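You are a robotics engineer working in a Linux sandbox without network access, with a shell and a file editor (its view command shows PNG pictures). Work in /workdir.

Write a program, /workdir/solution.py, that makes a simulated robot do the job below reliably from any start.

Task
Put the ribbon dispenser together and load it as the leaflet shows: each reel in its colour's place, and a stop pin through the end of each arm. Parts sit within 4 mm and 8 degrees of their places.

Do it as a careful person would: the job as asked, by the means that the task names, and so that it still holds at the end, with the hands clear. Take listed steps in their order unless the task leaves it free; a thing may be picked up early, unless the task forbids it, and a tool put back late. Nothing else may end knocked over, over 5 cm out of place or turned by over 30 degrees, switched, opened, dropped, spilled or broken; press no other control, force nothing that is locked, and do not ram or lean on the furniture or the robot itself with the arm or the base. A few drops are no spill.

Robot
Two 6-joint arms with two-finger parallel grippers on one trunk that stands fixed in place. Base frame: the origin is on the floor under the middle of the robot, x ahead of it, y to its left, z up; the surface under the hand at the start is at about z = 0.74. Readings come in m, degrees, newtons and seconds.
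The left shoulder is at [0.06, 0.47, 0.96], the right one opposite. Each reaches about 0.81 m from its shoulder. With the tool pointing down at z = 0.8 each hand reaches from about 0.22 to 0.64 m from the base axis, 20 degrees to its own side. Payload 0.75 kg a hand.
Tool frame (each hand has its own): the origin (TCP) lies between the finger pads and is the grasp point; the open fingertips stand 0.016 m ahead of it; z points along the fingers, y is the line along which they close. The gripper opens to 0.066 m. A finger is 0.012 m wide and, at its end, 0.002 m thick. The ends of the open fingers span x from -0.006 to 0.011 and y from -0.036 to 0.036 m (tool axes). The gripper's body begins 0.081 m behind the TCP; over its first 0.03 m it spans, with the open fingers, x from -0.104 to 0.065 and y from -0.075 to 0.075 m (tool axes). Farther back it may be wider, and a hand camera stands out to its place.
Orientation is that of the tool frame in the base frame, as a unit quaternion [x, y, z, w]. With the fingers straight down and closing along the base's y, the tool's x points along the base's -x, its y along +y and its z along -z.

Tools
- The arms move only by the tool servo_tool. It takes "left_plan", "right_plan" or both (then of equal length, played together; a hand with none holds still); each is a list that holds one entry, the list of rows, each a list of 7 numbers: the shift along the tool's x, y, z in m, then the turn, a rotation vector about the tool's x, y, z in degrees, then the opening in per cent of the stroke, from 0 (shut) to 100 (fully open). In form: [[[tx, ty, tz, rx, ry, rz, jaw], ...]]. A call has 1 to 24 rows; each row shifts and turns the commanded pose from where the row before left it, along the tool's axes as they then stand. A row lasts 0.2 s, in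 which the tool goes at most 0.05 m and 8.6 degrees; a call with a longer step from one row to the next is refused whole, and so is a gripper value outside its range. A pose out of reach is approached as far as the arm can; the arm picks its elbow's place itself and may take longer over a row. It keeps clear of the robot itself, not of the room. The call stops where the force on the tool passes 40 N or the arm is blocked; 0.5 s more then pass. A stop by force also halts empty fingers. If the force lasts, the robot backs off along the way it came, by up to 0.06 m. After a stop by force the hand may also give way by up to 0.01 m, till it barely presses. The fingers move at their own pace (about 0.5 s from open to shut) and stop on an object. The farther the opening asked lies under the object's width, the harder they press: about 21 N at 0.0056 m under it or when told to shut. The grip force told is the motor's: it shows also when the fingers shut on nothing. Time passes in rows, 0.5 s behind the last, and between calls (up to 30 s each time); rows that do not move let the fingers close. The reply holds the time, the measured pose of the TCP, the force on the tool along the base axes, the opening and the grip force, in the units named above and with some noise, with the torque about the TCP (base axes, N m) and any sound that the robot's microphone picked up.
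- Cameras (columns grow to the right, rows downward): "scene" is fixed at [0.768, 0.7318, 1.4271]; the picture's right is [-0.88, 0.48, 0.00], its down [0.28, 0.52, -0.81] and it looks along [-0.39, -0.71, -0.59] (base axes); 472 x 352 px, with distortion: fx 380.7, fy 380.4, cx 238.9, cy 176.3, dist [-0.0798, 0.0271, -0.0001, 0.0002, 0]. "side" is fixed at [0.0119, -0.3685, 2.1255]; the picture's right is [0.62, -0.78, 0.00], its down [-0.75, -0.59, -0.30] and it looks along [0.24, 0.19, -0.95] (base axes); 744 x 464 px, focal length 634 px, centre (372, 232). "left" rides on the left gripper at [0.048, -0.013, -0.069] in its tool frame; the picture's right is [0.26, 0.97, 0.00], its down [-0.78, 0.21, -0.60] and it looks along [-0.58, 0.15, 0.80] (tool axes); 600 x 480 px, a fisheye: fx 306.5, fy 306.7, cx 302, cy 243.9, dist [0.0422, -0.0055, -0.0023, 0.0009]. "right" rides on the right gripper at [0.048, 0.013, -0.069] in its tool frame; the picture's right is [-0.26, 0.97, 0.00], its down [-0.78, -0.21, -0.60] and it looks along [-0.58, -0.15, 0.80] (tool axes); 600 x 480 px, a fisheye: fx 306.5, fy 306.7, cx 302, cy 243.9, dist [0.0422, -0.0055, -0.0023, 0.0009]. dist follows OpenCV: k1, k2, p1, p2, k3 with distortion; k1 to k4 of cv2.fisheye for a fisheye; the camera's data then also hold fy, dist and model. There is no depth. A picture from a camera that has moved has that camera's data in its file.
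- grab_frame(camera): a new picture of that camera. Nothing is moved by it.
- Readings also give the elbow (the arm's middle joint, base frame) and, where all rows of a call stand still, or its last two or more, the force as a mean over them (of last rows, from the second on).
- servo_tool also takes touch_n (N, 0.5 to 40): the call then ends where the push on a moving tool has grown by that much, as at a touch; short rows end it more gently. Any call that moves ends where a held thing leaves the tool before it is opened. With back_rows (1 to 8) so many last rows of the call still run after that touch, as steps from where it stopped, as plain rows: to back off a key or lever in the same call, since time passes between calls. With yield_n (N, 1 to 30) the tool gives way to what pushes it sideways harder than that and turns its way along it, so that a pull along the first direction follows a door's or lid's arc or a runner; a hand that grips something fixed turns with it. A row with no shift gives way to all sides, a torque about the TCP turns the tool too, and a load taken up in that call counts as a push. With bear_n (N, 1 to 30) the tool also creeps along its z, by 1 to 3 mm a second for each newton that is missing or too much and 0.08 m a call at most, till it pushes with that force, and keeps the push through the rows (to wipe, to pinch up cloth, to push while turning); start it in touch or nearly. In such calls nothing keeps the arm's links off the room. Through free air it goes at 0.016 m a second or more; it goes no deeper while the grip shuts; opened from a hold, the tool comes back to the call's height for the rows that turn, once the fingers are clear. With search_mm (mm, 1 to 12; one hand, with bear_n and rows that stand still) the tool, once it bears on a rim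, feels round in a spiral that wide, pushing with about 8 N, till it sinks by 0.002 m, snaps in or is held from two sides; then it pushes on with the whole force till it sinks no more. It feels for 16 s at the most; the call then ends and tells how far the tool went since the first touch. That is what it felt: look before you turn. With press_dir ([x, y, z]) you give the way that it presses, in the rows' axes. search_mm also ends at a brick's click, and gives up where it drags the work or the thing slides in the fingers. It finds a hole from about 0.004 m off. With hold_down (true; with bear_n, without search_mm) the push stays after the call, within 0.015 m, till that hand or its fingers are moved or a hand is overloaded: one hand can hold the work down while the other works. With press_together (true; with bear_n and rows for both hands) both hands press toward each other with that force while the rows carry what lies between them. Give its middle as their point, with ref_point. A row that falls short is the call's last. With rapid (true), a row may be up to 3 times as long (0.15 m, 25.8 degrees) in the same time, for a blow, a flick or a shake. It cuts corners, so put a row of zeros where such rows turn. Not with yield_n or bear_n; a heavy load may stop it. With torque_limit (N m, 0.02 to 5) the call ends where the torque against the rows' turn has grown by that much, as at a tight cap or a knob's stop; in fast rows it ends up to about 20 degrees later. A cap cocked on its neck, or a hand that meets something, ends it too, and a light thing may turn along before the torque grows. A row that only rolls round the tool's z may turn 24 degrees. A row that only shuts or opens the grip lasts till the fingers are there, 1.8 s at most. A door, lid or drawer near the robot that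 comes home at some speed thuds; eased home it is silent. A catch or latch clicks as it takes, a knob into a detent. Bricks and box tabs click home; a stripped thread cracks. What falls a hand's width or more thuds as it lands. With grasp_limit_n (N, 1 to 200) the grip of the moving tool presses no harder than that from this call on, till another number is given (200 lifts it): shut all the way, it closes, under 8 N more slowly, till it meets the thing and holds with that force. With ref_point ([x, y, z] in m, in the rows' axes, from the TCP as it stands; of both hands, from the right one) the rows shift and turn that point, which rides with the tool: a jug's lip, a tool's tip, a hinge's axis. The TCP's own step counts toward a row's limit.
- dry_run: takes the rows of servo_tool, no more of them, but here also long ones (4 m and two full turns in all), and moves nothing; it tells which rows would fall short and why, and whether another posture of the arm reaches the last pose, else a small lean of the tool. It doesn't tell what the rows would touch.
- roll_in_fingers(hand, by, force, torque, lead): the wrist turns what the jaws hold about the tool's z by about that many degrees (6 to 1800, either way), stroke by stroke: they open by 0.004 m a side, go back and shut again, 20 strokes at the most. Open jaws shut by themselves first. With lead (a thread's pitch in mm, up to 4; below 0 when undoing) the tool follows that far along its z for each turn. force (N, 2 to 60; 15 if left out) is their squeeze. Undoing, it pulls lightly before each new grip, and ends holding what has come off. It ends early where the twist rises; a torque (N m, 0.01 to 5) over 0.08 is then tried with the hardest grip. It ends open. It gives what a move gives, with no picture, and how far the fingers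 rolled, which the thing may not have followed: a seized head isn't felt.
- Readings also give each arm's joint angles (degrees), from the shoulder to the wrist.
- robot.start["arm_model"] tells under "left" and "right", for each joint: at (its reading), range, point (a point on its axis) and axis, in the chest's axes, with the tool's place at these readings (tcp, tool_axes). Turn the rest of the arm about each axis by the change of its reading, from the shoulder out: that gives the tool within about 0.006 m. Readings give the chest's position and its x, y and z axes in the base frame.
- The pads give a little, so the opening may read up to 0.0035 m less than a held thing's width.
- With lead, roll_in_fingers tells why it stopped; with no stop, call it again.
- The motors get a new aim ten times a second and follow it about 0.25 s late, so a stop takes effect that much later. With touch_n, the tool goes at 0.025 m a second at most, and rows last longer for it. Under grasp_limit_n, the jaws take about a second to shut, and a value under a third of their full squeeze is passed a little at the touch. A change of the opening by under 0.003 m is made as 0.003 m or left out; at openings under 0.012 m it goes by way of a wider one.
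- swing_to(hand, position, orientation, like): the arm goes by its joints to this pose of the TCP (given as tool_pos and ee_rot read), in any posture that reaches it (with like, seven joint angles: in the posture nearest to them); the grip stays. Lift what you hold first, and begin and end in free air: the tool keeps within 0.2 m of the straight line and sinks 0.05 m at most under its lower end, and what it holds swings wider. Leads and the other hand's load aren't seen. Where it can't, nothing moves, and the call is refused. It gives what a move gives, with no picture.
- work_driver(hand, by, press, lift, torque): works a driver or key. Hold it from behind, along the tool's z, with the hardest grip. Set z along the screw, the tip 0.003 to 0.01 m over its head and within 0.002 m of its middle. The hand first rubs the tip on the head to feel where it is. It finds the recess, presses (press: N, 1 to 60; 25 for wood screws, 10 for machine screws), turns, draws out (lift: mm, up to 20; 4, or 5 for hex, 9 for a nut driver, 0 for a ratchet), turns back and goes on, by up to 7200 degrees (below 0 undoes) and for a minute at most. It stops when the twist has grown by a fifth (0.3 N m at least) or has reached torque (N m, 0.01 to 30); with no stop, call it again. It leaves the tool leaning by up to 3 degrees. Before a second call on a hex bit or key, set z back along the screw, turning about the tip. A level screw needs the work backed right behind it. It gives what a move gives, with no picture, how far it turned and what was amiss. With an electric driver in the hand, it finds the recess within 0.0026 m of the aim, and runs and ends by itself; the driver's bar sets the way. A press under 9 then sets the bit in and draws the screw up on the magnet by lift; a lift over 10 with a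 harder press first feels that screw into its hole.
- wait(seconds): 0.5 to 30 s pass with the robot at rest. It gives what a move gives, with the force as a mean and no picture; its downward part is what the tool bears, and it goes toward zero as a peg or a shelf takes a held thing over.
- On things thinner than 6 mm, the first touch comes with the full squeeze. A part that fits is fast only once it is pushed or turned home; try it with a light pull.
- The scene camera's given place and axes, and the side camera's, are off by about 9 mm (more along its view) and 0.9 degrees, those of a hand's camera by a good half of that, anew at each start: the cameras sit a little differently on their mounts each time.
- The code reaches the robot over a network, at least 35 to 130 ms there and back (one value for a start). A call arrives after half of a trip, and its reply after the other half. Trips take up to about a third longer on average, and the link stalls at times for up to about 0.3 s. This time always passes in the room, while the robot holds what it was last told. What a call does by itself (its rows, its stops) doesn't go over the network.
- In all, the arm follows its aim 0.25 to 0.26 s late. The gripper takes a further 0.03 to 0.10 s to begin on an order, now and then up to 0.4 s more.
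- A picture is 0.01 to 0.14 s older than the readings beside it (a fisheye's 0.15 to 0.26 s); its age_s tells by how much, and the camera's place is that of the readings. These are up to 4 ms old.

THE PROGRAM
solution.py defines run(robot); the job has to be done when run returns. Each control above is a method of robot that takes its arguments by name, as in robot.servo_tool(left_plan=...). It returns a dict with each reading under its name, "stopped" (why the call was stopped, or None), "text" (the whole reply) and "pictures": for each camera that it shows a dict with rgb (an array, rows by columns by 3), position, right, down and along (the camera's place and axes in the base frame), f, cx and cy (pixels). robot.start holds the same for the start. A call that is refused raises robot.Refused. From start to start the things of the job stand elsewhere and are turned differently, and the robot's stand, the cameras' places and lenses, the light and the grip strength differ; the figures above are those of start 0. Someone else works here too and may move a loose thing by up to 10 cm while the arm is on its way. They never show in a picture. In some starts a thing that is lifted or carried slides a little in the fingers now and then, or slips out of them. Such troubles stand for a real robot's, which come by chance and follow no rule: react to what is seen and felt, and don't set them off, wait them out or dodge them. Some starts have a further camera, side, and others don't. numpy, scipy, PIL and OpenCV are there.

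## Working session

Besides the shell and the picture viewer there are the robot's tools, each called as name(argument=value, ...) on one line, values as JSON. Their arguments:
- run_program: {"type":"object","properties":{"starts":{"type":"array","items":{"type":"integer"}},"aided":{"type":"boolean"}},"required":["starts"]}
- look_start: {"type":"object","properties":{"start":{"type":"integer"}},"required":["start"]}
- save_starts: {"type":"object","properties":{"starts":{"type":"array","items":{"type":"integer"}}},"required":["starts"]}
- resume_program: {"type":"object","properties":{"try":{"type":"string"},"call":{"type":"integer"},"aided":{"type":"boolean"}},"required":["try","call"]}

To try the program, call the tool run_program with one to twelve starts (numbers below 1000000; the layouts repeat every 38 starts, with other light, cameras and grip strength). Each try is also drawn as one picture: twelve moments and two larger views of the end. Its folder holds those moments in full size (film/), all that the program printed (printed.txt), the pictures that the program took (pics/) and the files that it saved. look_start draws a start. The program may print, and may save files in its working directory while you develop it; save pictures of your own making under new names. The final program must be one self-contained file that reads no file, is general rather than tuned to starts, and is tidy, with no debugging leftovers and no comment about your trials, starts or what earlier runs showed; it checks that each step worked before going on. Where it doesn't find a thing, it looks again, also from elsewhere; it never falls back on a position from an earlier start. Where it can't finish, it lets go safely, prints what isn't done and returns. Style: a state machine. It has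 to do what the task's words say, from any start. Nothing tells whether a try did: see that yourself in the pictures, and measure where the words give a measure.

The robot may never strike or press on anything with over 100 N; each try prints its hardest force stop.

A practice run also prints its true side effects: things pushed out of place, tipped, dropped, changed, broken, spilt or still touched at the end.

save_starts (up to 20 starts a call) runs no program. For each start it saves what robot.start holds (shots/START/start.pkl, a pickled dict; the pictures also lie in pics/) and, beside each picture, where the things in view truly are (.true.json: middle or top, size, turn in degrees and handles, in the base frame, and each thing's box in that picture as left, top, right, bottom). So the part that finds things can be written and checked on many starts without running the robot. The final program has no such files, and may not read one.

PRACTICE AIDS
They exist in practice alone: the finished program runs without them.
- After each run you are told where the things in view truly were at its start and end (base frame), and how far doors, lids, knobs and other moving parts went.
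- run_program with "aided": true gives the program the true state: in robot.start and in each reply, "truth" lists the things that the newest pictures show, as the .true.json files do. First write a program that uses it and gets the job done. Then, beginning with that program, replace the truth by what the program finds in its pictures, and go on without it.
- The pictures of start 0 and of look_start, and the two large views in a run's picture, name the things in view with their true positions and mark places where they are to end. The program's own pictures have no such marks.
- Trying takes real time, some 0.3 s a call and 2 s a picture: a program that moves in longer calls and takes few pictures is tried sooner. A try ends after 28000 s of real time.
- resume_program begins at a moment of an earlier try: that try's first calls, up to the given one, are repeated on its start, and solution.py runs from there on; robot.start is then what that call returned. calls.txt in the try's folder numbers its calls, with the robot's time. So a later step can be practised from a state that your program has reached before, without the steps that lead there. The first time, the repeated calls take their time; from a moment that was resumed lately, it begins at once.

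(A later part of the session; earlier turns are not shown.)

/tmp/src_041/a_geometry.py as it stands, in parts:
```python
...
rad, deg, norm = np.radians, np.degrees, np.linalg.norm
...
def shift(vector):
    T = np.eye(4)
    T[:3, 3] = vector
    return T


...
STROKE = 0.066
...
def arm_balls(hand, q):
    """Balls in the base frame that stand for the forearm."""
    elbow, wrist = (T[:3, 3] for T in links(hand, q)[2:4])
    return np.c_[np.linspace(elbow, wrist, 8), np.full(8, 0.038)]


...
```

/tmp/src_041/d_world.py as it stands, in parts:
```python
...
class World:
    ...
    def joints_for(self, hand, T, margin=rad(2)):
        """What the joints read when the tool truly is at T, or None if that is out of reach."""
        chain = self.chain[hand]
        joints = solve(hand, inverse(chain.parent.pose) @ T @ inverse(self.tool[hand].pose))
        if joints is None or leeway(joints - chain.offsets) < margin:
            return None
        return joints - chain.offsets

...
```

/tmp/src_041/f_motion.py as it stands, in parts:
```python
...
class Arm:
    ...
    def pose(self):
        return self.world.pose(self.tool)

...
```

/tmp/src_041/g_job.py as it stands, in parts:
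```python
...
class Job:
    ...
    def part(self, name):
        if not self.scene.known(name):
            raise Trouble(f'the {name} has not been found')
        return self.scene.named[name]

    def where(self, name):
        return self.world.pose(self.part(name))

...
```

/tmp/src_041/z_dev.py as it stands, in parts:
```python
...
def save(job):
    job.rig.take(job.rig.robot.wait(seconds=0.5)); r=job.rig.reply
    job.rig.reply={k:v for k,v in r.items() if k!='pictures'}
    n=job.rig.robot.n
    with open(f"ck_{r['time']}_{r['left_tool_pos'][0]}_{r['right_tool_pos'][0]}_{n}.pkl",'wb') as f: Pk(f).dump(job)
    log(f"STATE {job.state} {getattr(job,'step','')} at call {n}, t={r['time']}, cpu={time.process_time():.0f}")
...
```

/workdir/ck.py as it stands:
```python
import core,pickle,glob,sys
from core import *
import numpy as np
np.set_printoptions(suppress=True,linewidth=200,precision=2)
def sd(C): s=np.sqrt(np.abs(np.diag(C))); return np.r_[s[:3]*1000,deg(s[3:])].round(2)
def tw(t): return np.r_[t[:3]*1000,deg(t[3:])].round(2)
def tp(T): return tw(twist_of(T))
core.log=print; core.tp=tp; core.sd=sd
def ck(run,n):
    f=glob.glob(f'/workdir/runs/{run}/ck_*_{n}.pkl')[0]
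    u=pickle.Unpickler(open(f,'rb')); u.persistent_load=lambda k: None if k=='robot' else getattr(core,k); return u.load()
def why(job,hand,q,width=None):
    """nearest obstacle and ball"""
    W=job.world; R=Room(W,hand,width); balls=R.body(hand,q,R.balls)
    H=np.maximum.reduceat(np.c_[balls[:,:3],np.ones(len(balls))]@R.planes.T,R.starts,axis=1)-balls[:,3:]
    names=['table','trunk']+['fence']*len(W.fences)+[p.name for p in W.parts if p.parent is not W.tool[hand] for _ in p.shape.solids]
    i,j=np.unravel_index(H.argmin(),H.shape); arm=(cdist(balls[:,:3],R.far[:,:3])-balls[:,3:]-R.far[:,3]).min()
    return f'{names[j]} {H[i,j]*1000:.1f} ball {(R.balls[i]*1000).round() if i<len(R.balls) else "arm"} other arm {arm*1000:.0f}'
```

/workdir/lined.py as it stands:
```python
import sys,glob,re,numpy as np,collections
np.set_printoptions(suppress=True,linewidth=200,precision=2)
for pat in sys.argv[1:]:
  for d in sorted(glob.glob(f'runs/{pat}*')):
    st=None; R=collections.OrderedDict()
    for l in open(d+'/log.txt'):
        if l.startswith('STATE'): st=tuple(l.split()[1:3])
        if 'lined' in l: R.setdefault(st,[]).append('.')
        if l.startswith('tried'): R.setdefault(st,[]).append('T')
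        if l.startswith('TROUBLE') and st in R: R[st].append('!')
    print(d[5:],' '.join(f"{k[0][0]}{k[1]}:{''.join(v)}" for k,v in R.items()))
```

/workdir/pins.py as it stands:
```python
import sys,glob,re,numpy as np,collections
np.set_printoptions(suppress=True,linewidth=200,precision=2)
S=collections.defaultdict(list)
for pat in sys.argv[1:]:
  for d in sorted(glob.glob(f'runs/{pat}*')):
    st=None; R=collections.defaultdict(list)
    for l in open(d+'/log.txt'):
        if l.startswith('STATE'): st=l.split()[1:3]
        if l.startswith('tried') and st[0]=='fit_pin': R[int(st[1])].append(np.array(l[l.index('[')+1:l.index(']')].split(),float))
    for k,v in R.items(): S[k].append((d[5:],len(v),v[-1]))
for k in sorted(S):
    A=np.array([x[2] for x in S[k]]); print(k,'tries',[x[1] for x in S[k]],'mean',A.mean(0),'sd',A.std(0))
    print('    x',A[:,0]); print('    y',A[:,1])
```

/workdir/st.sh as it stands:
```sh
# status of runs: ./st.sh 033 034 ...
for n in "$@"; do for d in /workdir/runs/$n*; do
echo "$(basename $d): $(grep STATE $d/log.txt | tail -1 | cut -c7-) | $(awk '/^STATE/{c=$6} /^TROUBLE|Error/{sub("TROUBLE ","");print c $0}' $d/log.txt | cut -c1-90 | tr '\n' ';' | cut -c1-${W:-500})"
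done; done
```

run_program(starts=[14,22,23,24,25,26,27,28])

```text
start 14: the program ran to its end; ended at 1263 s after 844 calls; force stops 0; side effects: none; picture: runs/042_start14/film.png
truly, at the start (base frame, m): dispenser foot middle [0.482, 0.059, 0.754], turned -162.0 degrees; dispenser upright middle [0.507, 0.321, 0.81], turned -91.0 degrees; ribbon reel middle [0.398, 0.409, 0.77], turned -91.0 degrees; ribbon reel middle [0.316, -0.434, 0.77], turned -86.0 degrees; ribbon reel middle [0.346, 0.326, 0.77], turned -101.0 degrees; ribbon reel middle [0.399, -0.428, 0.77], turned -86.0 degrees; ribbon reel middle [0.311, 0.239, 0.77], turned -91.0 degrees; ribbon reel middle [0.304, -0.262, 0.77], turned -86.0 degrees; ribbon reel middle [0.314, 0.411, 0.77], turned -91.0 degrees; ribbon reel middle [0.395, 0.237, 0.77], turned -91.0 degrees; ribbon reel middle [0.45, -0.339, 0.77], turned 40.0 degrees; ribbon reel middle [0.387, -0.256, 0.77], turned -86.0 degrees; stop pin middle [0.527, -0.257, 0.761], turned -86.0 degrees; stop pin middle [0.53, -0.307, 0.761], turned -86.0 degrees; stop pin middle [0.534, -0.357, 0.761], turned -86.0 degrees; stop pin middle [0.537, -0.407, 0.761], turned -86.0 degrees
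truly, at the end (base frame, m): dispenser foot middle [0.348, -0.005, 0.754], turned -94.0 degrees; dispenser upright middle [0.349, -0.006, 0.814], turned -94.0 degrees; ribbon reel middle [0.3, 0.019, 0.81], turned 176.0 degrees; ribbon reel middle [0.302, 0.044, 0.81], turned -4.0 degrees; ribbon reel middle [0.303, 0.069, 0.81], turned 176.0 degrees; ribbon reel middle [0.297, -0.024, 0.81], turned -4.0 degrees; ribbon reel middle [0.296, -0.049, 0.81], turned 177.0 degrees; ribbon reel middle [0.294, -0.074, 0.81], turned -3.0 degrees; ribbon reel middle [0.4, 0.013, 0.855], turned 176.0 degrees; ribbon reel middle [0.401, 0.037, 0.855], turned 176.0 degrees; ribbon reel middle [0.397, -0.03, 0.855], turned -4.0 degrees; ribbon reel middle [0.395, -0.055, 0.855], turned -4.0 degrees; stop pin middle [0.394, -0.076, 0.864], turned -64.0 degrees; stop pin middle [0.403, 0.058, 0.864], turned -58.0 degrees; stop pin middle [0.292, -0.096, 0.819], turned -57.0 degrees; stop pin middle [0.305, 0.091, 0.819], turned -50.0 degrees
undone: []

start 22: the program ran to its end; ended at 1190 s after 798 calls; force stops 0; side effects: none; picture: runs/042_start22/film.png
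truly, at the start (base frame, m): dispenser foot middle [0.459, 0.007, 0.754], turned -84.0 degrees; dispenser upright middle [0.624, 0.313, 0.806], turned 52.0 degrees; ribbon reel middle [0.405, 0.453, 0.77], turned -91.0 degrees; ribbon reel middle [0.305, -0.351, 0.77], turned -93.0 degrees; ribbon reel middle [0.352, 0.377, 0.77], turned 134.0 degrees; ribbon reel middle [0.389, -0.355, 0.77], turned -93.0 degrees; ribbon reel middle [0.317, 0.283, 0.77], turned -91.0 degrees; ribbon reel middle [0.315, -0.179, 0.77], turned -93.0 degrees; ribbon reel middle [0.321, 0.455, 0.77], turned -91.0 degrees; ribbon reel middle [0.401, 0.281, 0.771], turned -91.0 degrees; ribbon reel middle [0.389, -0.26, 0.77], turned 46.0 degrees; ribbon reel middle [0.398, -0.184, 0.77], turned -93.0 degrees; stop pin middle [0.537, -0.203, 0.761], turned -93.0 degrees; stop pin middle [0.534, -0.253, 0.761], turned -93.0 degrees; stop pin middle [0.531, -0.302, 0.761], turned -93.0 degrees; stop pin middle [0.528, -0.352, 0.761], turned -93.0 degrees
truly, at the end (base frame, m): dispenser foot middle [0.371, 0.008, 0.754], turned -90.0 degrees; dispenser upright middle [0.371, 0.008, 0.814], turned -90.0 degrees; ribbon reel middle [0.321, 0.029, 0.81], turned -180.0 degrees; ribbon reel middle [0.321, 0.054, 0.81], turned 0.0 degrees; ribbon reel middle [0.321, 0.08, 0.81], turned 0.0 degrees; ribbon reel middle [0.321, -0.014, 0.81], turned 0.0 degrees; ribbon reel middle [0.321, -0.039, 0.81], turned 0.0 degrees; ribbon reel middle [0.321, -0.064, 0.81], turned 0.0 degrees; ribbon reel middle [0.421, 0.029, 0.855], turned -180.0 degrees; ribbon reel middle [0.421, 0.054, 0.855], turned -180.0 degrees; ribbon reel middle [0.421, -0.014, 0.855], turned 0.0 degrees; ribbon reel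 middle [0.421, -0.039, 0.855], turned 0.0 degrees; stop pin middle [0.321, 0.101, 0.819], turned -62.0 degrees; stop pin middle [0.42, -0.06, 0.864], turned -62.0 degrees; stop pin middle [0.42, 0.076, 0.864], turned -62.0 degrees; stop pin middle [0.32, -0.085, 0.819], turned -28.0 degrees
undone: []

start 23: the program ran to its end; ended at 1449 s after 990 calls; force stops 0; side effects: none; picture: runs/042_start23/film.png
truly, at the start (base frame, m): dispenser foot middle [0.447, 0.054, 0.754], turned 79.0 degrees; dispenser upright middle [0.501, 0.354, 0.81], turned -89.0 degrees; ribbon reel middle [0.389, 0.438, 0.77], turned -89.0 degrees; ribbon reel middle [0.293, -0.361, 0.77], turned -90.0 degrees; ribbon reel middle [0.349, 0.362, 0.77], turned 89.0 degrees; ribbon reel middle [0.377, -0.361, 0.771], turned -90.0 degrees; ribbon reel middle [0.309, 0.264, 0.77], turned -89.0 degrees; ribbon reel middle [0.292, -0.189, 0.77], turned -90.0 degrees; ribbon reel middle [0.305, 0.436, 0.77], turned -89.0 degrees; ribbon reel middle [0.393, 0.266, 0.77], turned -89.0 degrees; ribbon reel middle [0.334, -0.281, 0.77], turned 178.0 degrees; ribbon reel middle [0.376, -0.189, 0.77], turned -90.0 degrees; stop pin middle [0.515, -0.2, 0.761], turned -90.0 degrees; stop pin middle [0.515, -0.25, 0.761], turned -90.0 degrees; stop pin middle [0.515, -0.3, 0.761], turned -90.0 degrees; stop pin middle [0.516, -0.35, 0.761], turned -90.0 degrees
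truly, at the end (base frame, m): dispenser foot middle [0.353, 0.005, 0.754], turned 88.0 degrees; dispenser upright middle [0.353, 0.005, 0.814], turned -92.0 degrees; ribbon reel middle [0.304, 0.028, 0.81], turned 178.0 degrees; ribbon reel middle [0.304, 0.053, 0.81], turned 178.0 degrees; ribbon reel middle [0.305, 0.078, 0.81], turned -2.0 degrees; ribbon reel middle [0.302, -0.016, 0.81], turned -2.0 degrees; ribbon reel middle [0.301, -0.041, 0.81], turned 178.0 degrees; ribbon reel middle [0.301, -0.066, 0.81], turned -2.0 degrees; ribbon reel middle [0.403, 0.025, 0.855], turned 178.0 degrees; ribbon reel middle [0.404, 0.05, 0.855], turned 178.0 degrees; ribbon reel middle [0.402, -0.019, 0.855], turned 178.0 degrees; ribbon reel middle [0.401, -0.044, 0.855], turned -2.0 degrees; stop pin middle [0.305, 0.099, 0.819], turned -71.0 degrees; reel board middle [0.425, 0.353, 0.749], turned -89.0 degrees; reel and pin board middle [0.41, -0.275, 0.749], turned -90.0 degrees
undone: []

start 24: the program ran to its end; ended at 1313 s after 853 calls; force stops 0; side effects: none; picture: runs/042_start24/film.png
truly, at the start (base frame, m): dispenser foot middle [0.443, -0.006, 0.754], turned -51.0 degrees; dispenser upright middle [0.502, 0.314, 0.81], turned -87.0 degrees; ribbon reel middle [0.387, 0.393, 0.77], turned -87.0 degrees; ribbon reel middle [0.297, -0.413, 0.77], turned -91.0 degrees; ribbon reel middle [0.308, 0.302, 0.77], turned -87.0 degrees; ribbon reel middle [0.381, -0.415, 0.77], turned -91.0 degrees; ribbon reel middle [0.314, 0.216, 0.77], turned -87.0 degrees; ribbon reel middle [0.301, -0.241, 0.77], turned -91.0 degrees; ribbon reel middle [0.303, 0.388, 0.77], turned -87.0 degrees; ribbon reel middle [0.397, 0.221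, 0.77], turned -87.0 degrees; ribbon reel middle [0.405, -0.338, 0.77], turned -168.0 degrees; ribbon reel middle [0.385, -0.243, 0.77], turned -91.0 degrees; stop pin middle [0.523, -0.256, 0.761], turned -91.0 degrees; stop pin middle [0.522, -0.306, 0.761], turned -91.0 degrees; stop pin middle [0.521, -0.356, 0.761], turned -91.0 degrees; stop pin middle [0.52, -0.406, 0.761], turned -91.0 degrees
truly, at the end (base frame, m): dispenser foot middle [0.359, 0.001, 0.754], turned -90.0 degrees; dispenser upright middle [0.359, 0.001, 0.814], turned -90.0 degrees; ribbon reel middle [0.31, 0.023, 0.81], turned -180.0 degrees; ribbon reel middle [0.309, 0.048, 0.81], turned -180.0 degrees; ribbon reel middle [0.309, 0.073, 0.81], turned 180.0 degrees; ribbon reel middle [0.31, -0.02, 0.81], turned 0.0 degrees; ribbon reel middle [0.31, -0.046, 0.81], turned 1.0 degrees; ribbon reel middle [0.31, -0.071, 0.81], turned 1.0 degrees; ribbon reel middle [0.409, 0.023, 0.855], turned -180.0 degrees; ribbon reel middle [0.409, 0.048, 0.855], turned -180.0 degrees; ribbon reel middle [0.41, -0.02, 0.855], turned -180.0 degrees; ribbon reel middle [0.41, -0.046, 0.855], turned 1.0 degrees; stop pin middle [0.409, -0.066, 0.864], turned -61.0 degrees; stop pin middle [0.309, 0.095, 0.819], turned -59.0 degrees; stop pin middle [0.409, 0.069, 0.864], turned -57.0 degrees; stop pin middle [0.309, -0.092, 0.819], turned 29.0 degrees
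undone: []

start 25: the program ran to its end; ended at 1174 s after 772 calls; force stops 0; side effects: none; picture: runs/042_start25/film.png
truly, at the start (base frame, m): dispenser foot middle [0.442, 0.043, 0.754], turned 169.0 degrees; dispenser upright middle [0.502, 0.346, 0.81], turned -92.0 degrees; ribbon reel middle [0.394, 0.435, 0.77], turned -92.0 degrees; ribbon reel middle [0.296, -0.372, 0.77], turned -90.0 degrees; ribbon reel middle [0.294, 0.357, 0.77], turned 157.0 degrees; ribbon reel middle [0.38, -0.372, 0.77], turned -90.0 degrees; ribbon reel middle [0.305, 0.265, 0.77], turned -92.0 degrees; ribbon reel middle [0.295, -0.2, 0.77], turned -90.0 degrees; ribbon reel middle [0.31, 0.437, 0.77], turned -92.0 degrees; ribbon reel middle [0.389, 0.263, 0.77], turned -92.0 degrees; ribbon reel middle [0.355, -0.294, 0.77], turned 126.0 degrees; ribbon reel middle [0.379, -0.2, 0.77], turned -90.0 degrees; stop pin middle [0.518, -0.21, 0.761], turned -90.0 degrees; stop pin middle [0.519, -0.26, 0.761], turned -90.0 degrees; stop pin middle [0.519, -0.31, 0.761], turned -90.0 degrees; reel and pin board middle [0.414, -0.286, 0.749], turned -90.0 degrees
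truly, at the end (base frame, m): dispenser foot middle [0.349, 0.002, 0.754], turned 91.0 degrees; dispenser upright middle [0.349, 0.002, 0.814], turned -89.0 degrees; ribbon reel middle [0.299, 0.022, 0.81], turned -179.0 degrees; ribbon reel middle [0.298, 0.047, 0.81], turned 1.0 degrees; ribbon reel middle [0.297, 0.072, 0.81], turned 1.0 degrees; ribbon reel middle [0.3, -0.021, 0.81], turned 1.0 degrees; ribbon reel middle [0.3, -0.046, 0.81], turned 2.0 degrees; ribbon reel middle [0.301, -0.072, 0.81], turned 1.0 degrees; ribbon reel middle [0.399, 0.024, 0.855], turned -179.0 degrees; ribbon reel middle [0.398, 0.049, 0.855], turned -179.0 degrees; ribbon reel middle [0.4, -0.019, 0.855], turned -179.0 degrees; ribbon reel middle [0.4, -0.044, 0.855], turned 1.0 degrees; stop pin middle [0.397, 0.07, 0.864], turned -70.0 degrees; stop pin middle [0.297, 0.094, 0.819], turned -58.0 degrees; reel board middle [0.426, 0.348, 0.749], turned -92.0 degrees; reel and pin board middle [0.412, -0.286, 0.749], turned -90.0 degrees
undone: []

start 26: the program ran to its end; ended at 909 s after 611 calls; force stops 0; side effects: none; picture: runs/042_start26/film.png
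truly, at the start (base frame, m): dispenser foot middle [0.451, -0.062, 0.754], turned 87.0 degrees; dispenser upright middle [0.508, 0.246, 0.81], turned -83.0 degrees; ribbon reel middle [0.389, 0.319, 0.77], turned -83.0 degrees; ribbon reel middle [0.294, -0.428, 0.77], turned -98.0 degrees; ribbon reel middle [0.341, 0.226, 0.77], turned 61.0 degrees; ribbon reel middle [0.377, -0.44, 0.77], turned -98.0 degrees; ribbon reel middle [0.325, 0.139, 0.77], turned -83.0 degrees; ribbon reel middle [0.318, -0.258, 0.77], turned -98.0 degrees; ribbon reel middle [0.305, 0.309, 0.77], turned -83.0 degrees; ribbon reel middle [0.409, 0.148, 0.77], turned -83.0 degrees; ribbon reel middle [0.306, -0.343, 0.77], turned -98.0 degrees; ribbon reel middle [0.401, -0.269, 0.77], turned -98.0 degrees; stop pin middle [0.537, -0.3, 0.761], turned -98.0 degrees; stop pin middle [0.53, -0.349, 0.761], turned -98.0 degrees; stop pin middle [0.523, -0.399, 0.761], turned -98.0 degrees; stop pin middle [0.516, -0.448, 0.761], turned -98.0 degrees
truly, at the end (base frame, m): dispenser foot middle [0.378, -0.033, 0.754], turned 88.0 degrees; dispenser upright middle [0.378, -0.033, 0.814], turned -92.0 degrees; ribbon reel middle [0.329, -0.009, 0.81], turned 178.0 degrees; ribbon reel middle [0.33, 0.016, 0.81], turned -2.0 degrees; ribbon reel middle [0.341, 0.226, 0.77], turned 61.0 degrees; ribbon reel middle [0.328, -0.052, 0.81], turned -2.0 degrees; ribbon reel middle [0.325, 0.139, 0.77], turned -83.0 degrees; ribbon reel middle [0.318, -0.257, 0.77], turned -98.0 degrees; ribbon reel middle [0.429, -0.013, 0.855], turned 178.0 degrees; ribbon reel middle [0.43, 0.012, 0.855], turned 178.0 degrees; ribbon reel middle [0.428, -0.056, 0.855], turned -2.0 degrees; ribbon reel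 middle [0.427, -0.081, 0.855], turned -2.0 degrees; stop pin middle [0.537, -0.3, 0.761], turned -98.0 degrees; stop pin middle [0.425, -0.102, 0.864], turned 19.0 degrees; stop pin middle [0.431, 0.033, 0.864], turned 27.0 degrees; stop pin middle [0.516, -0.448, 0.761], turned -98.0 degrees
undone: ['blue', 'red', 'purple', 'third pin', 'fourth pin']

start 27: the program ran to its end; ended at 1131 s after 731 calls; force stops 0; side effects: none; picture: runs/042_start27/film.png
truly, at the start (base frame, m): dispenser foot middle [0.451, -0.069, 0.754], turned -4.0 degrees; dispenser upright middle [0.489, 0.256, 0.81], turned -92.0 degrees; ribbon reel middle [0.382, 0.346, 0.77], turned -92.0 degrees; ribbon reel middle [0.318, -0.457, 0.77], turned -92.0 degrees; ribbon reel middle [0.295, 0.264, 0.77], turned -92.0 degrees; ribbon reel middle [0.402, -0.46, 0.77], turned -92.0 degrees; ribbon reel middle [0.291, 0.178, 0.77], turned -92.0 degrees; ribbon reel middle [0.323, -0.285, 0.77], turned -92.0 degrees; ribbon reel middle [0.298, 0.35, 0.77], turned -92.0 degrees; ribbon reel middle [0.375, 0.175, 0.77], turned -92.0 degrees; ribbon reel middle [0.321, -0.371, 0.77], turned -92.0 degrees; ribbon reel middle [0.407, -0.288, 0.77], turned -92.0 degrees; stop pin middle [0.544, -0.353, 0.761], turned -92.0 degrees; stop pin middle [0.543, -0.403, 0.761], turned -92.0 degrees; stop pin middle [0.541, -0.453, 0.761], turned -92.0 degrees; reel and pin board middle [0.438, -0.375, 0.749], turned -92.0 degrees
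truly, at the end (base frame, m): dispenser foot middle [0.34, 0.012, 0.754], turned -86.0 degrees; dispenser upright middle [0.34, 0.012, 0.814], turned -86.0 degrees; ribbon reel middle [0.289, 0.03, 0.81], turned -176.0 degrees; ribbon reel middle [0.287, 0.055, 0.81], turned 4.0 degrees; ribbon reel middle [0.285, 0.08, 0.81], turned -176.0 degrees; ribbon reel middle [0.292, -0.013, 0.81], turned 4.0 degrees; ribbon reel middle [0.294, -0.039, 0.81], turned -176.0 degrees; ribbon reel middle [0.295, -0.064, 0.81], turned 4.0 degrees; ribbon reel middle [0.388, 0.037, 0.855], turned -176.0 degrees; ribbon reel middle [0.386, 0.062, 0.855], turned -176.0 degrees; ribbon reel middle [0.391, -0.006, 0.855], turned 5.0 degrees; ribbon reel middle [0.393, -0.032, 0.855], turned 5.0 degrees; stop pin middle [0.283, 0.101, 0.819], turned 48.0 degrees; stop pin middle [0.385, 0.083, 0.864], turned 44.0 degrees; reel and pin board middle [0.438, -0.375, 0.749], turned -92.0 degrees; reel board middle [0.413, 0.259, 0.749], turned -92.0 degrees
undone: []

start 28: the program ran to its end; ended at 1783 s after 1186 calls; force stops 0; side effects: none; picture: runs/042_start28/film.png
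truly, at the start (base frame, m): dispenser foot middle [0.453, -0.003, 0.754], turned -22.0 degrees; dispenser upright middle [0.494, 0.339, 0.81], turned -90.0 degrees; ribbon reel middle [0.383, 0.425, 0.77], turned -90.0 degrees; ribbon reel middle [0.314, -0.363, 0.77], turned -90.0 degrees; ribbon reel middle [0.274, 0.339, 0.77], turned -158.0 degrees; ribbon reel middle [0.398, -0.362, 0.77], turned -90.0 degrees; ribbon reel middle [0.3, 0.253, 0.77], turned -90.0 degrees; ribbon reel middle [0.313, -0.191, 0.77], turned -90.0 degrees; ribbon reel middle [0.299, 0.425, 0.77], turned -90.0 degrees; ribbon reel middle [0.384, 0.253, 0.77], turned -90.0 degrees; ribbon reel middle [0.384, -0.278, 0.77], turned -67.0 degrees; ribbon reel middle [0.397, -0.19, 0.77], turned -90.0 degrees; stop pin middle [0.536, -0.2, 0.761], turned -90.0 degrees; stop pin middle [0.536, -0.25, 0.761], turned -90.0 degrees; stop pin middle [0.537, -0.3, 0.761], turned -90.0 degrees; stop pin middle [0.537, -0.35, 0.761], turned -90.0 degrees
truly, at the end (base frame, m): dispenser foot middle [0.355, 0.003, 0.754], turned -87.0 degrees; dispenser upright middle [0.355, 0.003, 0.814], turned -87.0 degrees; ribbon reel middle [0.304, 0.021, 0.81], turned -177.0 degrees; ribbon reel middle [0.302, 0.046, 0.81], turned 3.0 degrees; ribbon reel middle [0.301, 0.071, 0.81], turned -177.0 degrees; ribbon reel middle [0.306, -0.022, 0.81], turned 3.0 degrees; ribbon reel middle [0.308, -0.046, 0.81], turned -177.0 degrees; ribbon reel middle [0.309, -0.071, 0.81], turned 3.0 degrees; ribbon reel middle [0.404, 0.027, 0.855], turned -177.0 degrees; ribbon reel middle [0.402, 0.052, 0.855], turned -177.0 degrees; ribbon reel middle [0.406, -0.016, 0.855], turned 3.0 degrees; ribbon reel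 middle [0.408, -0.041, 0.855], turned 3.0 degrees; stop pin middle [0.31, -0.093, 0.819], turned 4.0 degrees; stop pin middle [0.299, 0.093, 0.819], turned 14.0 degrees; stop pin middle [0.4, 0.073, 0.864], turned 36.0 degrees; reel board middle [0.418, 0.339, 0.749], turned -90.0 degrees
undone: []
```

```bash
cd /workdir && W=330 ./st.sh 042; python3 lined.py 042; python3 pins.py 042 | grep tries; grep -B4 -A3 TROUBLE runs/042_start26/log.txt | cut -c1-200 | head -40
```

```text
042_start14: None 13 at call 844, t=1262.8, cpu=105 | 333,fit_pin 5 the second pin has stuck;454,take_reel 7 the green does not show where it should be;
042_start22: None 13 at call 798, t=1189.6, cpu=97 | 33,place_foot 0 the fingers missed the slot;
042_start23: None 13 at call 990, t=1449.1, cpu=130 | 693,fit_pin 12 the third pin does not go into its hole;
042_start24: None 13 at call 853, t=1312.6, cpu=117 | 33,place_foot 0 the foot does not show where it should be;81,seat_upright 0 the tenon does not go home;108,seat_upright 0 the tenon missed its slot;122,seat_upright 0 the tenon does not go home;
042_start25: None 13 at call 772, t=1174.3, cpu=97 | 
042_start26: None 9 at call 611, t=909.1, cpu=72 | 508,take_reel 9 the right hand is blocked;520,take_reel 9 the right hand is blocked;530,take_reel 9 the right hand is blocked;539,take_reel 9 the right hand is blocked;549,take_reel 9 the right hand is blocked;561,take_reel 9 the right hand is blocked;571,take_reel 9 the right hand is blocked;578,take_reel 9 the right hand is bl
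042_start27: None 13 at call 731, t=1130.8, cpu=96 | 
042_start28: None 13 at call 1186, t=1783.4, cpu=163 | 65,seat_upright 0 the tenon missed its slot;80,seat_upright 0 the tenon does not go home;106,seat_upright 0 the tenon does not go home;177,thread_reel 0 the upright does not show where it should be;186,thread_reel 0 the upright does not show where it should be;482,fit_pin 5 the second pin does not go into its hole;628,fit_pin 5 
042_start14 t0:...T t1:.T t2:.T...T t3:..T f4:........T f5:..........T!......T t6:....T t7:....T t8:..T t9:....T t10:.....T t11:...T f12:......T f13:....T...T
042_start22 t0:..T t1:..T t2:...T t3:...T f4:.........T f5:..T t6:...T t7:..T t8:..T t9:...T t10:...T t11:...T f12:.....T.......T f13:......T
042_start23 t0:....T t1:...T t2:.....T t3:..T f4:..........T f5:........T t6:....T t7:...T t8:...T t9:.....T t10:...T t11:..T f12:.............!..T..T.......T.........T f13:....T......T
042_start24 t0:..T t1:..T t2:.T t3:..T f4:.....T..T f5:....T t6:.T t7:...T t8:...T t9:...T t10:....T t11:...T f12:..T.......T f13:..T
042_start25 t0:.T t1:..T t2:..T t3:.T f4:..T f5:...T t6:..T t7:....T t8:.....T t9:.T t10:...T t11:....T f12:..T....T..T.....T f13:..T
042_start26 t0:...T t1:...T t2:.....T t3:..T f4:.......T f5:....T t6:...T t7:..T t8:..T
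042_start27 t0:..T t1:...T.T t2:...T t3:..T f4:........T f5:...T t6:..T t7:..T t8:...T t9:.T t10:..T t11:..T..T f12:.....T f13:....T
042_start28 t0:..T t1:..T t2:.T t3:...T f4:.......T......T.....T f5:......T...T....T.T...T...T......T.....T....T..T!....T!..T....T!.........T....T!.....T t6:...T t7:...T t8:....T t9:..T t10:...T t11:..T f12:...T f13:......T....T...T
4 tries [1, 1, 1, 2, 1, 1, 1, 3] mean [-0.12 -0.08 -3.27] sd [0.38 0.3  0.65]
5 tries [2, 1, 1, 1, 1, 1, 1, 16] mean [ 0.01 -0.08 -3.17] sd [0.26 0.15 0.71]
12 tries [1, 2, 4, 2, 4, 1, 1] mean [-0.17  0.13 -2.33] sd [0.27 0.21 0.38]
13 tries [2, 1, 2, 1, 1, 1, 3] mean [ 0.55 -0.37 -2.66] sd [0.1  0.18 0.43]
    trim [ 2.7   2.97 -1.14  0.1   0.26 -0.11] -> [-1.79 -0.6   0.09  0.06  0.37 -0.15]
   [517] 798.4 servo r n=5  p=[0.3135, 0.1447, 0.7949] F=[2.3, 2.9, 8.8] w=0.0657  
   [518] 799.3 servo r n=2  p=[0.3133, 0.1449, 0.7945] F=[1.8, 1.5, 10.3] w=0.0655  
    trim [-9.51  1.54  7.49 -0.19 -1.47  0.25] -> [-9.29  1.8   7.18 -0.32 -1.46  0.38]
TROUBLE take_reel 9 the right hand is blocked
   [519] 800.9 servo r n=5  p=[0.3113, 0.1412, 0.8137] F=[1.2, 1.4, -3.4] w=0.0655  
STATE take_reel 9 at call 520, t=801.9, cpu=67
   [521] 803.7 servo r n=4  p=[0.312, 0.1363, 0.8242] F=[0.2, 4.3, -3.0] w=0.0655  
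--
    trim [ 4.1   1.13 -2.26  0.12  0.78 -0.47] -> [ 0.75  2.19 -0.59  0.04  0.62 -0.65]
   [527] 809.9 servo r n=5  p=[0.3148, 0.1446, 0.794] F=[-0.3, 0.4, 10.1] w=0.0653  
   [528] 811.0 servo r n=2  p=[0.3149, 0.146, 0.7928] F=[2.1, 7.7, 12.8] w=0.0653  
    trim [-9.45  0.7   6.35  0.04 -1.33  0.08] -> [-10.14   0.97   4.27  -0.17  -2.84   1.13]
TROUBLE take_reel 9 the right hand is blocked
   [529] 812.5 servo r n=5  p=[0.3152, 0.1411, 0.8037] F=[-0.4, 0.9, -3.6] w=0.0655  
STATE take_reel 9 at call 530, t=813.6, cpu=68
   [531] 815.2 servo r n=4  p=[0.3108, 0.1355, 0.8224] F=[0.6, -0.2, -3.1] w=0.0655  
--
    trim [ 5.31 -0.06 -3.    0.25  1.04 -0.44] -> [ 1.91  0.99 -2.19 -0.03  0.33 -0.51]
   [536] 820.2 servo r n=4  p=[0.3137, 0.1443, 0.7942] F=[-0.5, -2.7, 8.4] w=0.0654  
   [537] 821.2 servo r n=2  p=[0.3142, 0.1444, 0.7933] F=[0.5, 1.6, 10.7] w=0.0651  
    trim [-8.59  1.62  6.92 -0.14 -1.06  0.47] -> [-8.51  1.2   5.93 -0.01 -1.16  0.65]
TROUBLE take_reel 9 the right hand is blocked
   [538] 822.5 servo r n=4  p=[0.3148, 0.1412, 0.8038] F=[0.8, 1.3, -2.5] w=0.0655  
STATE take_reel 9 at call 539, t=823.6, cpu=68
   [540] 825.2 servo r n=4  p=[0.3112, 0.1354, 0.821] F=[3.3, 7.6, -2.3] w=0.0655  
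--
    trim [ 4.65 -0.95 -3.71  0.45  0.8  -0.44] -> [ 2.3  -0.16 -2.05  0.31  0.36  0.05]
   [545] 829.7 servo r n=4  p=[0.3127, 0.1432, 0.7952] F=[-1.7, -2.4, 10.2] w=0.0654  
   [546] 830.8 servo r n=2  p=[0.3142, 0.1441, 0.794] F=[-1.3, -2.4, 11.4] w=0.0653  
    trim [-8.03  1.32  8.48 -0.29 -1.14  0.53] -> [-8.87  0.48  6.48  0.11 -1.6   0.58]
TROUBLE take_reel 9 the right hand is blocked
STATE put_down 9 at call 547, t=831.9, cpu=69
   [548] 833.0 servo r n=3  p=[0.3161, 0.1412, 0.8029] F=[0.5, 3.8, -2.3] w=0.0655  
STATE take_reel 9 at call 549, t=834.0, cpu=69
--
    trim [-2.86  1.36  1.25  0.05  0.56 -0.13] -> [-0.21  0.71 -1.13  0.06  0.61 -0.15]
   [558] 843.5 servo r n=5  p=[0.3143, 0.1453, 0.793] F=[0.7, 0.8, 9.7] w=0.0655  
   [559] 844.4 servo r n=2  p=[0.3145, 0.1468, 0.7918] F=[3.2, 7.9, 11.5] w=0.0654  
    trim [-9.01  1.39  5.35  0.02 -1.22  0.75] -> [-9.65  1.89  3.33 -0.13 -2.26  1.12]
```

```bash
cd /workdir && ls runs/042_start26/film; sed -n '/STATE take_reel 9 at call 508/,/TROUBLE/p' runs/042_start26/log.txt | cut -c1-160; cat > t28.py <<'EOF'
from ck import *
job=ck('042_start26',508); W=job.world
print(tp(job.where('blue')),tp(job.where('foot')),tp(job.where('left board')), tp(job.where('orange')))
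EOF
python3 t28.py; grep -n "def hand_balls" -A22 src/a_geometry.py; grep -n "def arm_balls" -A16 src/a_geometry.py
```

```text
00_0s.png
01_40s.png
02_79s.png
03_107s.png
04_149s.png
05_213s.png
06_298s.png
07_415s.png
08_577s.png
09_678s.png
10_795s.png
11_909s.png
STATE take_reel 9 at call 508, t=776.3, cpu=66
  view 506 l foot:0.78/11/0 foot:0.78/11/0 upright:0.85/21/2 orange:0.89/20/3
   [509] 781.9 servo l n=24  p=[0.2716, 0.301, 1.0155] F=[3.3, -0.9, 0.9] w=0.0655  
   [510] 784.5 servo l n=10  p=[0.2436, 0.4165, 1.0472] F=[3.7, -2.0, 1.5] w=0.0655  
   [511] 790.0 servo r n=24  p=[0.4031, -0.0427, 0.9701] F=[-3.8, -4.9, -0.8] w=0.0655  
   [512] 793.4 servo r n=14  p=[0.3133, 0.14, 0.8316] F=[-2.6, -7.6, 1.9] w=0.0655  
  view 514 r blue:1.00/24/3 foot:0.99/5/0 red:0.81/28/3
   [515] 795.9 servo r n=3  p=[0.3091, 0.141, 0.8031] F=[0.4, 0.9, 2.6] w=0.0655  
   [516] 796.8 servo r n=2  p=[0.3141, 0.1411, 0.8064] F=[-3.5, -9.2, 0.7] w=0.0655  
    trim [ 2.7   2.97 -1.14  0.1   0.26 -0.11] -> [-1.79 -0.6   0.09  0.06  0.37 -0.15]
   [517] 798.4 servo r n=5  p=[0.3135, 0.1447, 0.7949] F=[2.3, 2.9, 8.8] w=0.0657  
   [518] 799.3 servo r n=2  p=[0.3133, 0.1449, 0.7945] F=[1.8, 1.5, 10.3] w=0.0655  
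    trim [-9.51  1.54  7.49 -0.19 -1.47  0.25] -> [-9.29  1.8   7.18 -0.32 -1.46  0.38]
TROUBLE take_reel 9 the right hand is blocked
[324.57 138.79 770.17   0.05   0.3    0.  ] [377.19 -32.14 768.25  -0.19   0.1  -93.  ] [430. 235. 758.   0.   0.   6.] [329.98  16.78 810.88 -66.28  70.88  67.  ]
195:def hand_balls(width):
196-    """Balls (x, y, z, radius) in the tool frame that stand for the fingers, the gripper and its cameras."""
197-    fingers = np.vstack([finger_corners(width, s, (0, 0.008, 0.018, 0.03, 0.045, 0.06, 0.08)) for s in (1, -1)])
198-    body = [[x, y, -0.093, 0.013] for x in (-0.013, 0.013) for y in np.linspace(-0.063, 0.063, 7)]
199-    body += [[0.052, y, -0.082, 0.018] for y in (-0.012, 0.012)] + [[0.035, 0, -0.11, 0.022]]
200-    body += [[-0.082, 0, -0.123, 0.029], [-0.045, 0, -0.125, 0.024], [0, 0, -0.135, 0.042], [0, 0, -0.19, 0.04]]
201-    return np.vstack([np.c_[fingers, np.zeros(len(fingers))], body])
202-
203-
204-def arm_balls(hand, q):
205-    """Balls in the base frame that stand for the forearm."""
206-    elbow, wrist = (T[:3, 3] for T in links(hand, q)[2:4])
207-    return np.c_[np.linspace(elbow, wrist, 8), np.full(8, 0.038)]
208-
209-
210-def carry(T, balls):
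211-    return np.c_[apply(T, balls[:, :3]), balls[:, 3]]
204:def arm_balls(hand, q):
205-    """Balls in the base frame that stand for the forearm."""
206-    elbow, wrist = (T[:3, 3] for T in links(hand, q)[2:4])
207-    return np.c_[np.linspace(elbow, wrist, 8), np.full(8, 0.038)]
208-
209-
210-def carry(T, balls):
211-    return np.c_[apply(T, balls[:, :3]), balls[:, 3]]
```

```bash
cd /workdir && python3 -c "
from PIL import Image
a=Image.open('runs/042_start26/film/10_795s.png'); print(a.size)
b=Image.open('runs/042_start26/o0514.jpg').resize((600,480))
W=Image.new('RGB',(a.size[0]+600,max(a.size[1],480))); W.paste(a,(0,0)); W.paste(b,(a.size[0],0)); W.save('v/a.png')"; cat > t28.py <<'EOF'
from ck import *
job=ck('042_start26',520); W=job.world; q=W.chain['right'].joints; print(deg(q), tp(job.arms['right'].pose), job.arms['right'].pose[:3,:3].round(2))
T=shift([0.0,0.003,-0.02])@job.arms['right'].pose; q=W.joints_for('right',T,0)
b=job.part('blue'); W.parts.remove(b)
print(why(job,'right',q,STROKE))
T=shift([0.0,0.003,-0.032])@job.arms['right'].pose; q=W.joints_for('right',T,0)
print(why(job,'right',q,STROKE)); print(arm_balls('right',q).round(3))
EOF
python3 t28.py
```

```text
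(640, 400)
[  70.6    54.15   56.18  -15.36   39.91 -153.78] [ 318.01  133.29  808.63 -147.07  -68.17  -39.06] [[ 0.56  0.77  0.31]
 [ 0.66 -0.64  0.39]
 [ 0.5  -0.01 -0.87]]
upright 1.5 ball [-23.  61. -44.   0.] other arm 271
upright 2.1 ball [-26.  61. -64.   0.] other arm 278
[[ 0.15 -0.2   1.07  0.04]
 [ 0.17 -0.16  1.05  0.04]
 [ 0.18 -0.12  1.03  0.04]
 [ 0.19 -0.09  1.02  0.04]
 [ 0.21 -0.05  1.    0.04]
 [ 0.22 -0.01  0.98  0.04]
 [ 0.23  0.02  0.97  0.04]
 [ 0.25  0.06  0.95  0.04]]
```

View /workdir/v/a.png

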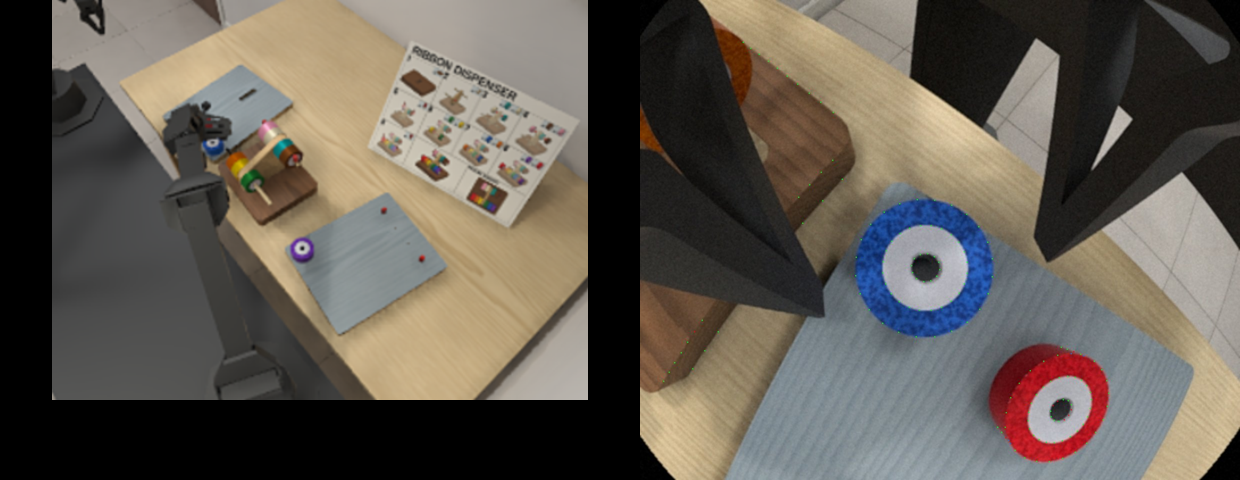

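```bash
cd /workdir && for r in 28 24; do sed -n '/STATE take_upright/,/STATE take_reel/p' runs/042_start$r/log.txt | grep -v "^   \[\|trim" | sed -E 's/ (purple|brown|blue|pink|teal|green|orange|red|yellow|cream):[0-9./]+//g' | cut -c1-150; done
```

```text
STATE take_upright 0 at call 52, t=105.8, cpu=19
  view 50 l foot:1.00/25/7
  view 55 l upright:0.89/28/5
  view 58 l upright:0.91/19/0
in hand [ 0.51  0.41  0.23  0.1  -0.54 -0.15] 0.0176
STATE seat_upright 0 at call 65, t=123.8, cpu=20
  view 64 l upright:0.95/12/0
  view 68 l upright:0.85/13/0 foot:0.97/8/2
  view 73 r foot:1.00/20/4 upright:0.89/46/15
== [-0.88  3.88 -1.92  2.54 -5.57  0.54] [353.91  -3.37 -86.08]
TROUBLE seat_upright 0 the tenon missed its slot
  view 78 r foot:0.97/21/2 upright:0.53/48/14 upright:0.88/50/7
STATE seat_upright 0 at call 80, t=152.3, cpu=23
  view 83 l upright:0.92/12/2 foot:1.00/7/4
  view 87 r foot:0.96/23/3 upright:0.87/48/1
== [-0.93  4.76 -3.95  4.47 -4.73  0.18] [353.09  -2.13 -86.34]
  view 92 r foot:0.87/17/1 upright:0.80/50/11 upright:0.82/50/1
== [ -1.19   5.17 -10.04  10.97   1.64  -0.26] [353.1   -0.36 -86.28]
  view 96 r foot:0.68/12/2 foot:0.68/12/2 foot:0.68/12/1 upright:0.26/45/8 upright:0.82/47/26 upright:0.83/47/3
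== [ -1.5    4.96 -10.1   11.33   3.76  -0.5 ] [353.25  -0.47 -86.27]
  view 100 r foot:0.95/8/1 upright:0.31/44/3 upright:0.34/45/17 upright:0.80/47/20
== [-0.43  4.13 -7.69  8.17 -1.28  0.1 ] [353.7   -0.94 -86.45]
TROUBLE seat_upright 0 the tenon does not go home
  view 104 r foot:0.81/11/0 upright:0.12/35/1 upright:0.34/37/10 upright:0.36/41/11 upright:0.83/44/4
STATE seat_upright 0 at call 106, t=192.6, cpu=29
  view 109 l upright:0.77/11/11 upright:0.96/11/6 foot:1.00/6/4
  view 113 r foot:0.94/26/2 upright:0.84/46/9
== [-0.53  7.94 -3.06  3.89 -6.13  0.05] [353.73  -0.75 -86.43]
  view 119 r foot:0.96/21/0 upright:0.61/46/9 upright:0.83/46/12
== [-0.09  0.3  -6.26  5.41  0.27  0.28] [353.55  -0.33 -86.52]
  view 123 r foot:0.71/18/1 foot:0.71/18/1 upright:0.82/41/6
== [ -0.39   0.33 -19.57   0.08  -0.04  -0.18] [353.45  -0.42 -86.55]
  view 127 r foot:0.93/14/0 upright:0.77/37/1 upright:0.77/37/0
== [ -0.4    0.74 -17.89   0.08   0.08  -0.03] [353.58  -0.73 -86.67]
TROUBLE seat_upright 0 the tenon does not go home
  view 131 r foot:0.94/14/0 upright:0.72/36/49 upright:0.81/36/2
STATE seat_upright 0 at call 133, t=226.6, cpu=32
  view 136 l upright:0.87/9/3 foot:0.97/6/3
  view 140 r foot:0.97/22/1 upright:0.84/45/1
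== [-1.51  6.64 -3.17  4.56 -5.3  -0.26] [353.64  -0.76 -86.63]
  view 146 r foot:0.92/18/1 upright:0.82/51/16
== [-0.75  0.96 -6.25  5.02  0.45  0.05] [353.18  -0.07 -86.77]
  view 150 r foot:0.63/16/0 foot:0.63/16/0 foot:0.63/16/0 upright:0.86/42/5
== [ -0.84   0.43 -19.66   0.09   0.13  -0.21] [352.99  -0.11 -86.84]
  view 154 r foot:0.90/11/0 upright:0.84/38/2
== [ -0.83   0.27 -19.26  -0.14   0.33   0.  ] [352.85  -0.28 -86.84]
  view 158 r foot:0.98/11/0 upright:0.80/38/40 upright:0.82/38/2
STATE take_reel 0 at call 163, t=264.8, cpu=35
STATE take_upright 0 at call 70, t=142.1, cpu=26
  view 68 l foot:1.00/25/3
  view 73 l upright:0.85/34/1
  view 76 l upright:0.75/25/1 upright:0.74/25/1
in hand [-0.92 -1.21 -1.14  0.17  0.64  0.29] 0.0176
STATE seat_upright 0 at call 81, t=157.8, cpu=27
  view 80 l upright:1.00/15/1
  view 84 l upright:0.91/15/0 foot:0.98/8/5
  view 89 r foot:0.93/22/5 upright:0.92/48/6
== [-1.92  6.61 -3.78  3.71 -5.75  0.01] [363.28  -4.24 -88.86]
  view 94 r foot:0.90/18/2 upright:0.81/52/35 upright:0.91/52/8
== [-0.94  1.82 -8.96  7.84  0.63  0.13] [363.13  -3.2  -89.11]
  view 98 r foot:0.87/14/1 upright:0.65/45/44 upright:0.87/45/5
== [ -2.25   2.45 -10.7    9.03   3.33  -0.42] [363.27  -4.4  -88.87]
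  view 102 r foot:0.99/8/1 upright:0.36/42/8 upright:0.33/43/25 upright:0.90/46/17
== [-1.59  1.36 -6.67  1.86 -2.36 -0.1 ] [363.    -4.35 -88.86]
TROUBLE seat_upright 0 the tenon does not go home
  view 106 r foot:0.73/13/1 foot:0.73/13/1 upright:0.34/36/6 upright:0.39/36/1 upright:0.79/40/24 upright:0.83/44/4
STATE seat_upright 0 at call 108, t=203.8, cpu=33
  view 111 l upright:0.91/11/1 foot:0.94/7/5
  view 115 r foot:0.94/23/2 upright:0.93/41/1
== [-1.65  3.4  -1.02  1.2  -5.36  0.26] [363.28  -3.76 -89.12]
TROUBLE seat_upright 0 the tenon missed its slot
  view 120 r foot:0.95/18/1 upright:0.41/49/14 upright:0.91/52/10
STATE seat_upright 0 at call 122, t=220.3, cpu=34
  view 125 l upright:0.86/11/1 foot:1.00/7/3
  view 129 r foot:0.96/23/2 upright:0.96/40/2
== [-1.89  4.74 -2.24  2.15 -5.19 -0.18] [363.2   -4.12 -88.86]
  view 134 r foot:0.97/18/1 upright:0.49/49/34 upright:0.84/52/4
== [-0.58  1.26 -7.37  5.15  0.63  0.42] [362.45  -2.47 -89.28]
  view 138 r foot:0.83/15/1 upright:0.88/42/10
== [ -1.92   1.18 -20.34   0.14   0.11  -0.36] [361.85  -3.32 -89.  ]
  view 142 r foot:0.95/11/1 upright:0.83/38/2
== [ -1.77   1.06 -16.86  -0.02   0.34  -0.13] [361.9   -3.4  -88.99]
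TROUBLE seat_upright 0 the tenon does not go home
  view 146 r foot:0.88/11/1 upright:0.39/38/4 upright:0.88/38/4
STATE seat_upright 0 at call 148, t=252.3, cpu=37
  view 151 l upright:0.92/10/2 foot:0.89/7/8
  view 155 r foot:0.95/23/6 upright:0.95/39/3
== [-1.24  6.01 -2.4   2.91 -5.31  0.31] [362.29  -2.46 -89.25]
  view 160 r foot:0.97/18/0 upright:0.61/50/20 upright:0.83/49/5
== [-0.41  1.01 -6.48  4.86  0.4   0.37] [361.62  -1.09 -89.45]
  view 164 r foot:0.84/17/1 upright:0.85/40/3
== [ -1.15   0.78 -19.97   0.09   0.5    0.04] [361.26  -0.77 -89.49]
  view 168 r foot:0.97/12/1 upright:0.83/39/4
== [ -0.86   0.71 -19.95   0.07   0.29   0.1 ] [361.25  -0.83 -89.49]
  view 172 r foot:0.97/12/0 upright:0.79/42/1 upright:0.79/42/0
STATE take_reel 0 at call 177, t=286.6, cpu=39
```

```bash
cd /workdir && grep -l -i "click\|thud" runs/04*/log.txt; sed -n '/STATE thread_reel 0 at call 177/,/STATE take_reel 1/p' runs/042_start28/log.txt | grep -v "^   \[\|trim" | sed -E 's/ (purple|brown|blue|pink|teal|green|orange|red|yellow):[0-9./]+//g' | cut -c1-190 | head -14;  sed -n '/STATE fit_pin 5 at call 482/,/STATE take_reel 6/p' runs/042_start28/log.txt | grep  "tried\|TROUB" | tr '\n' ' '; sed -n '/STATE fit_pin 5 at call 482/,/STATE take_reel 6/p' runs/042_start28/log.txt | grep view | sed -n '3,6p' | cut -c1-200
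```

```text
STATE thread_reel 0 at call 177, t=292.4, cpu=36
  view 176 l cream:1.00/24/0
TROUBLE thread_reel 0 the upright does not show where it should be
STATE search 0 at call 182, t=301.6, cpu=36
  view 181 l cream:0.94/24/0 foot:1.00/3/3 foot:1.00/3/1 foot:1.00/3/0 foot:1.00/3/0 upright:0.24/28/3 foot:1.00/3/3 upright:0.24/28/3
STATE thread_reel 0 at call 186, t=310.7, cpu=39
  view 185 r foot:0.86/14/1 foot:0.86/14/0 cream:0.88/29/8 upright:0.78/45/48
TROUBLE thread_reel 0 the upright does not show where it should be
STATE search 0 at call 191, t=319.1, cpu=39
  view 190 l cream:0.94/24/0 foot:0.83/2/6 foot:1.00/2/2 foot:1.00/2/0 foot:1.00/2/0 upright:0.43/27/11 foot:0.83/2/6 upright:0.43/27/11
STATE thread_reel 0 at call 195, t=328.6, cpu=41
  view 194 r foot:1.00/11/1 foot:1.00/11/0 upright:0.68/40/3
  view 199 l cream:0.93/24/0 foot:1.00/2/5 foot:1.00/2/2 foot:1.00/2/0 foot:1.00/2/0 upright:0.81/27/15 foot:1.00/2/0
    lined [-0.64 -2.6   0.19] [-0.72 -0.99  0.17]
tried [ 1.23 -1.01  0.41] tried [ 0.67 -0.05  1.89] tried [0.43 0.06 1.61] tried [ 1.1  -0.13  1.96] tried [ 0.11 -0.85  1.  ] tried [ 1.92 -0.42  0.95] tried [0.45 0.75 0.31] tried [ 0.6  -1.25  0.63] tried [ 1.31 -0.28  1.25] tried [-0.49  0.12 -1.54] TROUBLE fit_pin 5 the second pin does not go into its hole tried [-0.27  0.02 -2.01] TROUBLE fit_pin 5 the second pin has stuck tried [ 0.83 -0.84  0.56] tried [-0.27  0.16 -1.93] TROUBLE fit_pin 5 the second pin has stuck tried [-0.21 -0.16 -1.63] tried [-0.04  0.2  -1.92] TROUBLE fit_pin 5 the second pin has stuck tried [-0.27  0.08 -2.08]   view 488 r foot:0.99/8/1 upright:0.69/33/2 second pin:0.76/29/1 second pin:0.82/29/1 brown:0.74/21/1
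  view 491 r foot:0.89/8/1 upright:0.64/33/3 second pin:0.79/29/1 second pin:0.86/29/2 brown:0.72/20/0
  view 494 r foot:0.90/8/0 upright:0.68/34/1 second pin:0.80/29/1 second pin:0.79/29/1 brown:0.69/23/1
  view 497 r foot:0.90/8/1 upright:0.64/33/1 second pin:0.78/29/1 second pin:0.81/29/0 brown:0.70/23/1
```

```bash
cd /workdir && python3 - <<'EOF'
from PIL import Image
a=Image.open('runs/042_start28/o0185.jpg'); b=Image.open('runs/042_start28/o0497.jpg')
W=Image.new('RGB',(1400,800)); W.paste(a.crop((250,160,950,960)),(0,0)); W.paste(b.crop((250,160,950,960)),(700,0)); W.save('v/a.png')
EOF
tail -2 runs/042_start28/log.txt | cut -c1-700
```

```text
PARTS blue [310. -46. 811.]; cream [406.  28. 856.]; red [303.  73. 811.]; pink [404.  53. 856.]; yellow [306.  22. 811.]; brown [410. -40. 856.]; teal [408. -16. 856.]; purple [311. -71. 811.]; orange [304.  48. 811.]; green [308. -21. 811.]; foot [357.   4. 769.]; right board [ 430. -275.  758.]; left board [420. 340. 758.]; upright [357.   4. 769.]; first pin [403.  75. 862.]; second pin [411. -61. 863.]; third pin [301.  94. 818.]; fourth pin [313. -93. 819.];
offsets [array([ 0.12,  0.29, -0.44, -0.46, -0.41,  0.02]), array([ 0.07,  0.38, -0.23, -0.31, -0.77,  0.38])]
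```

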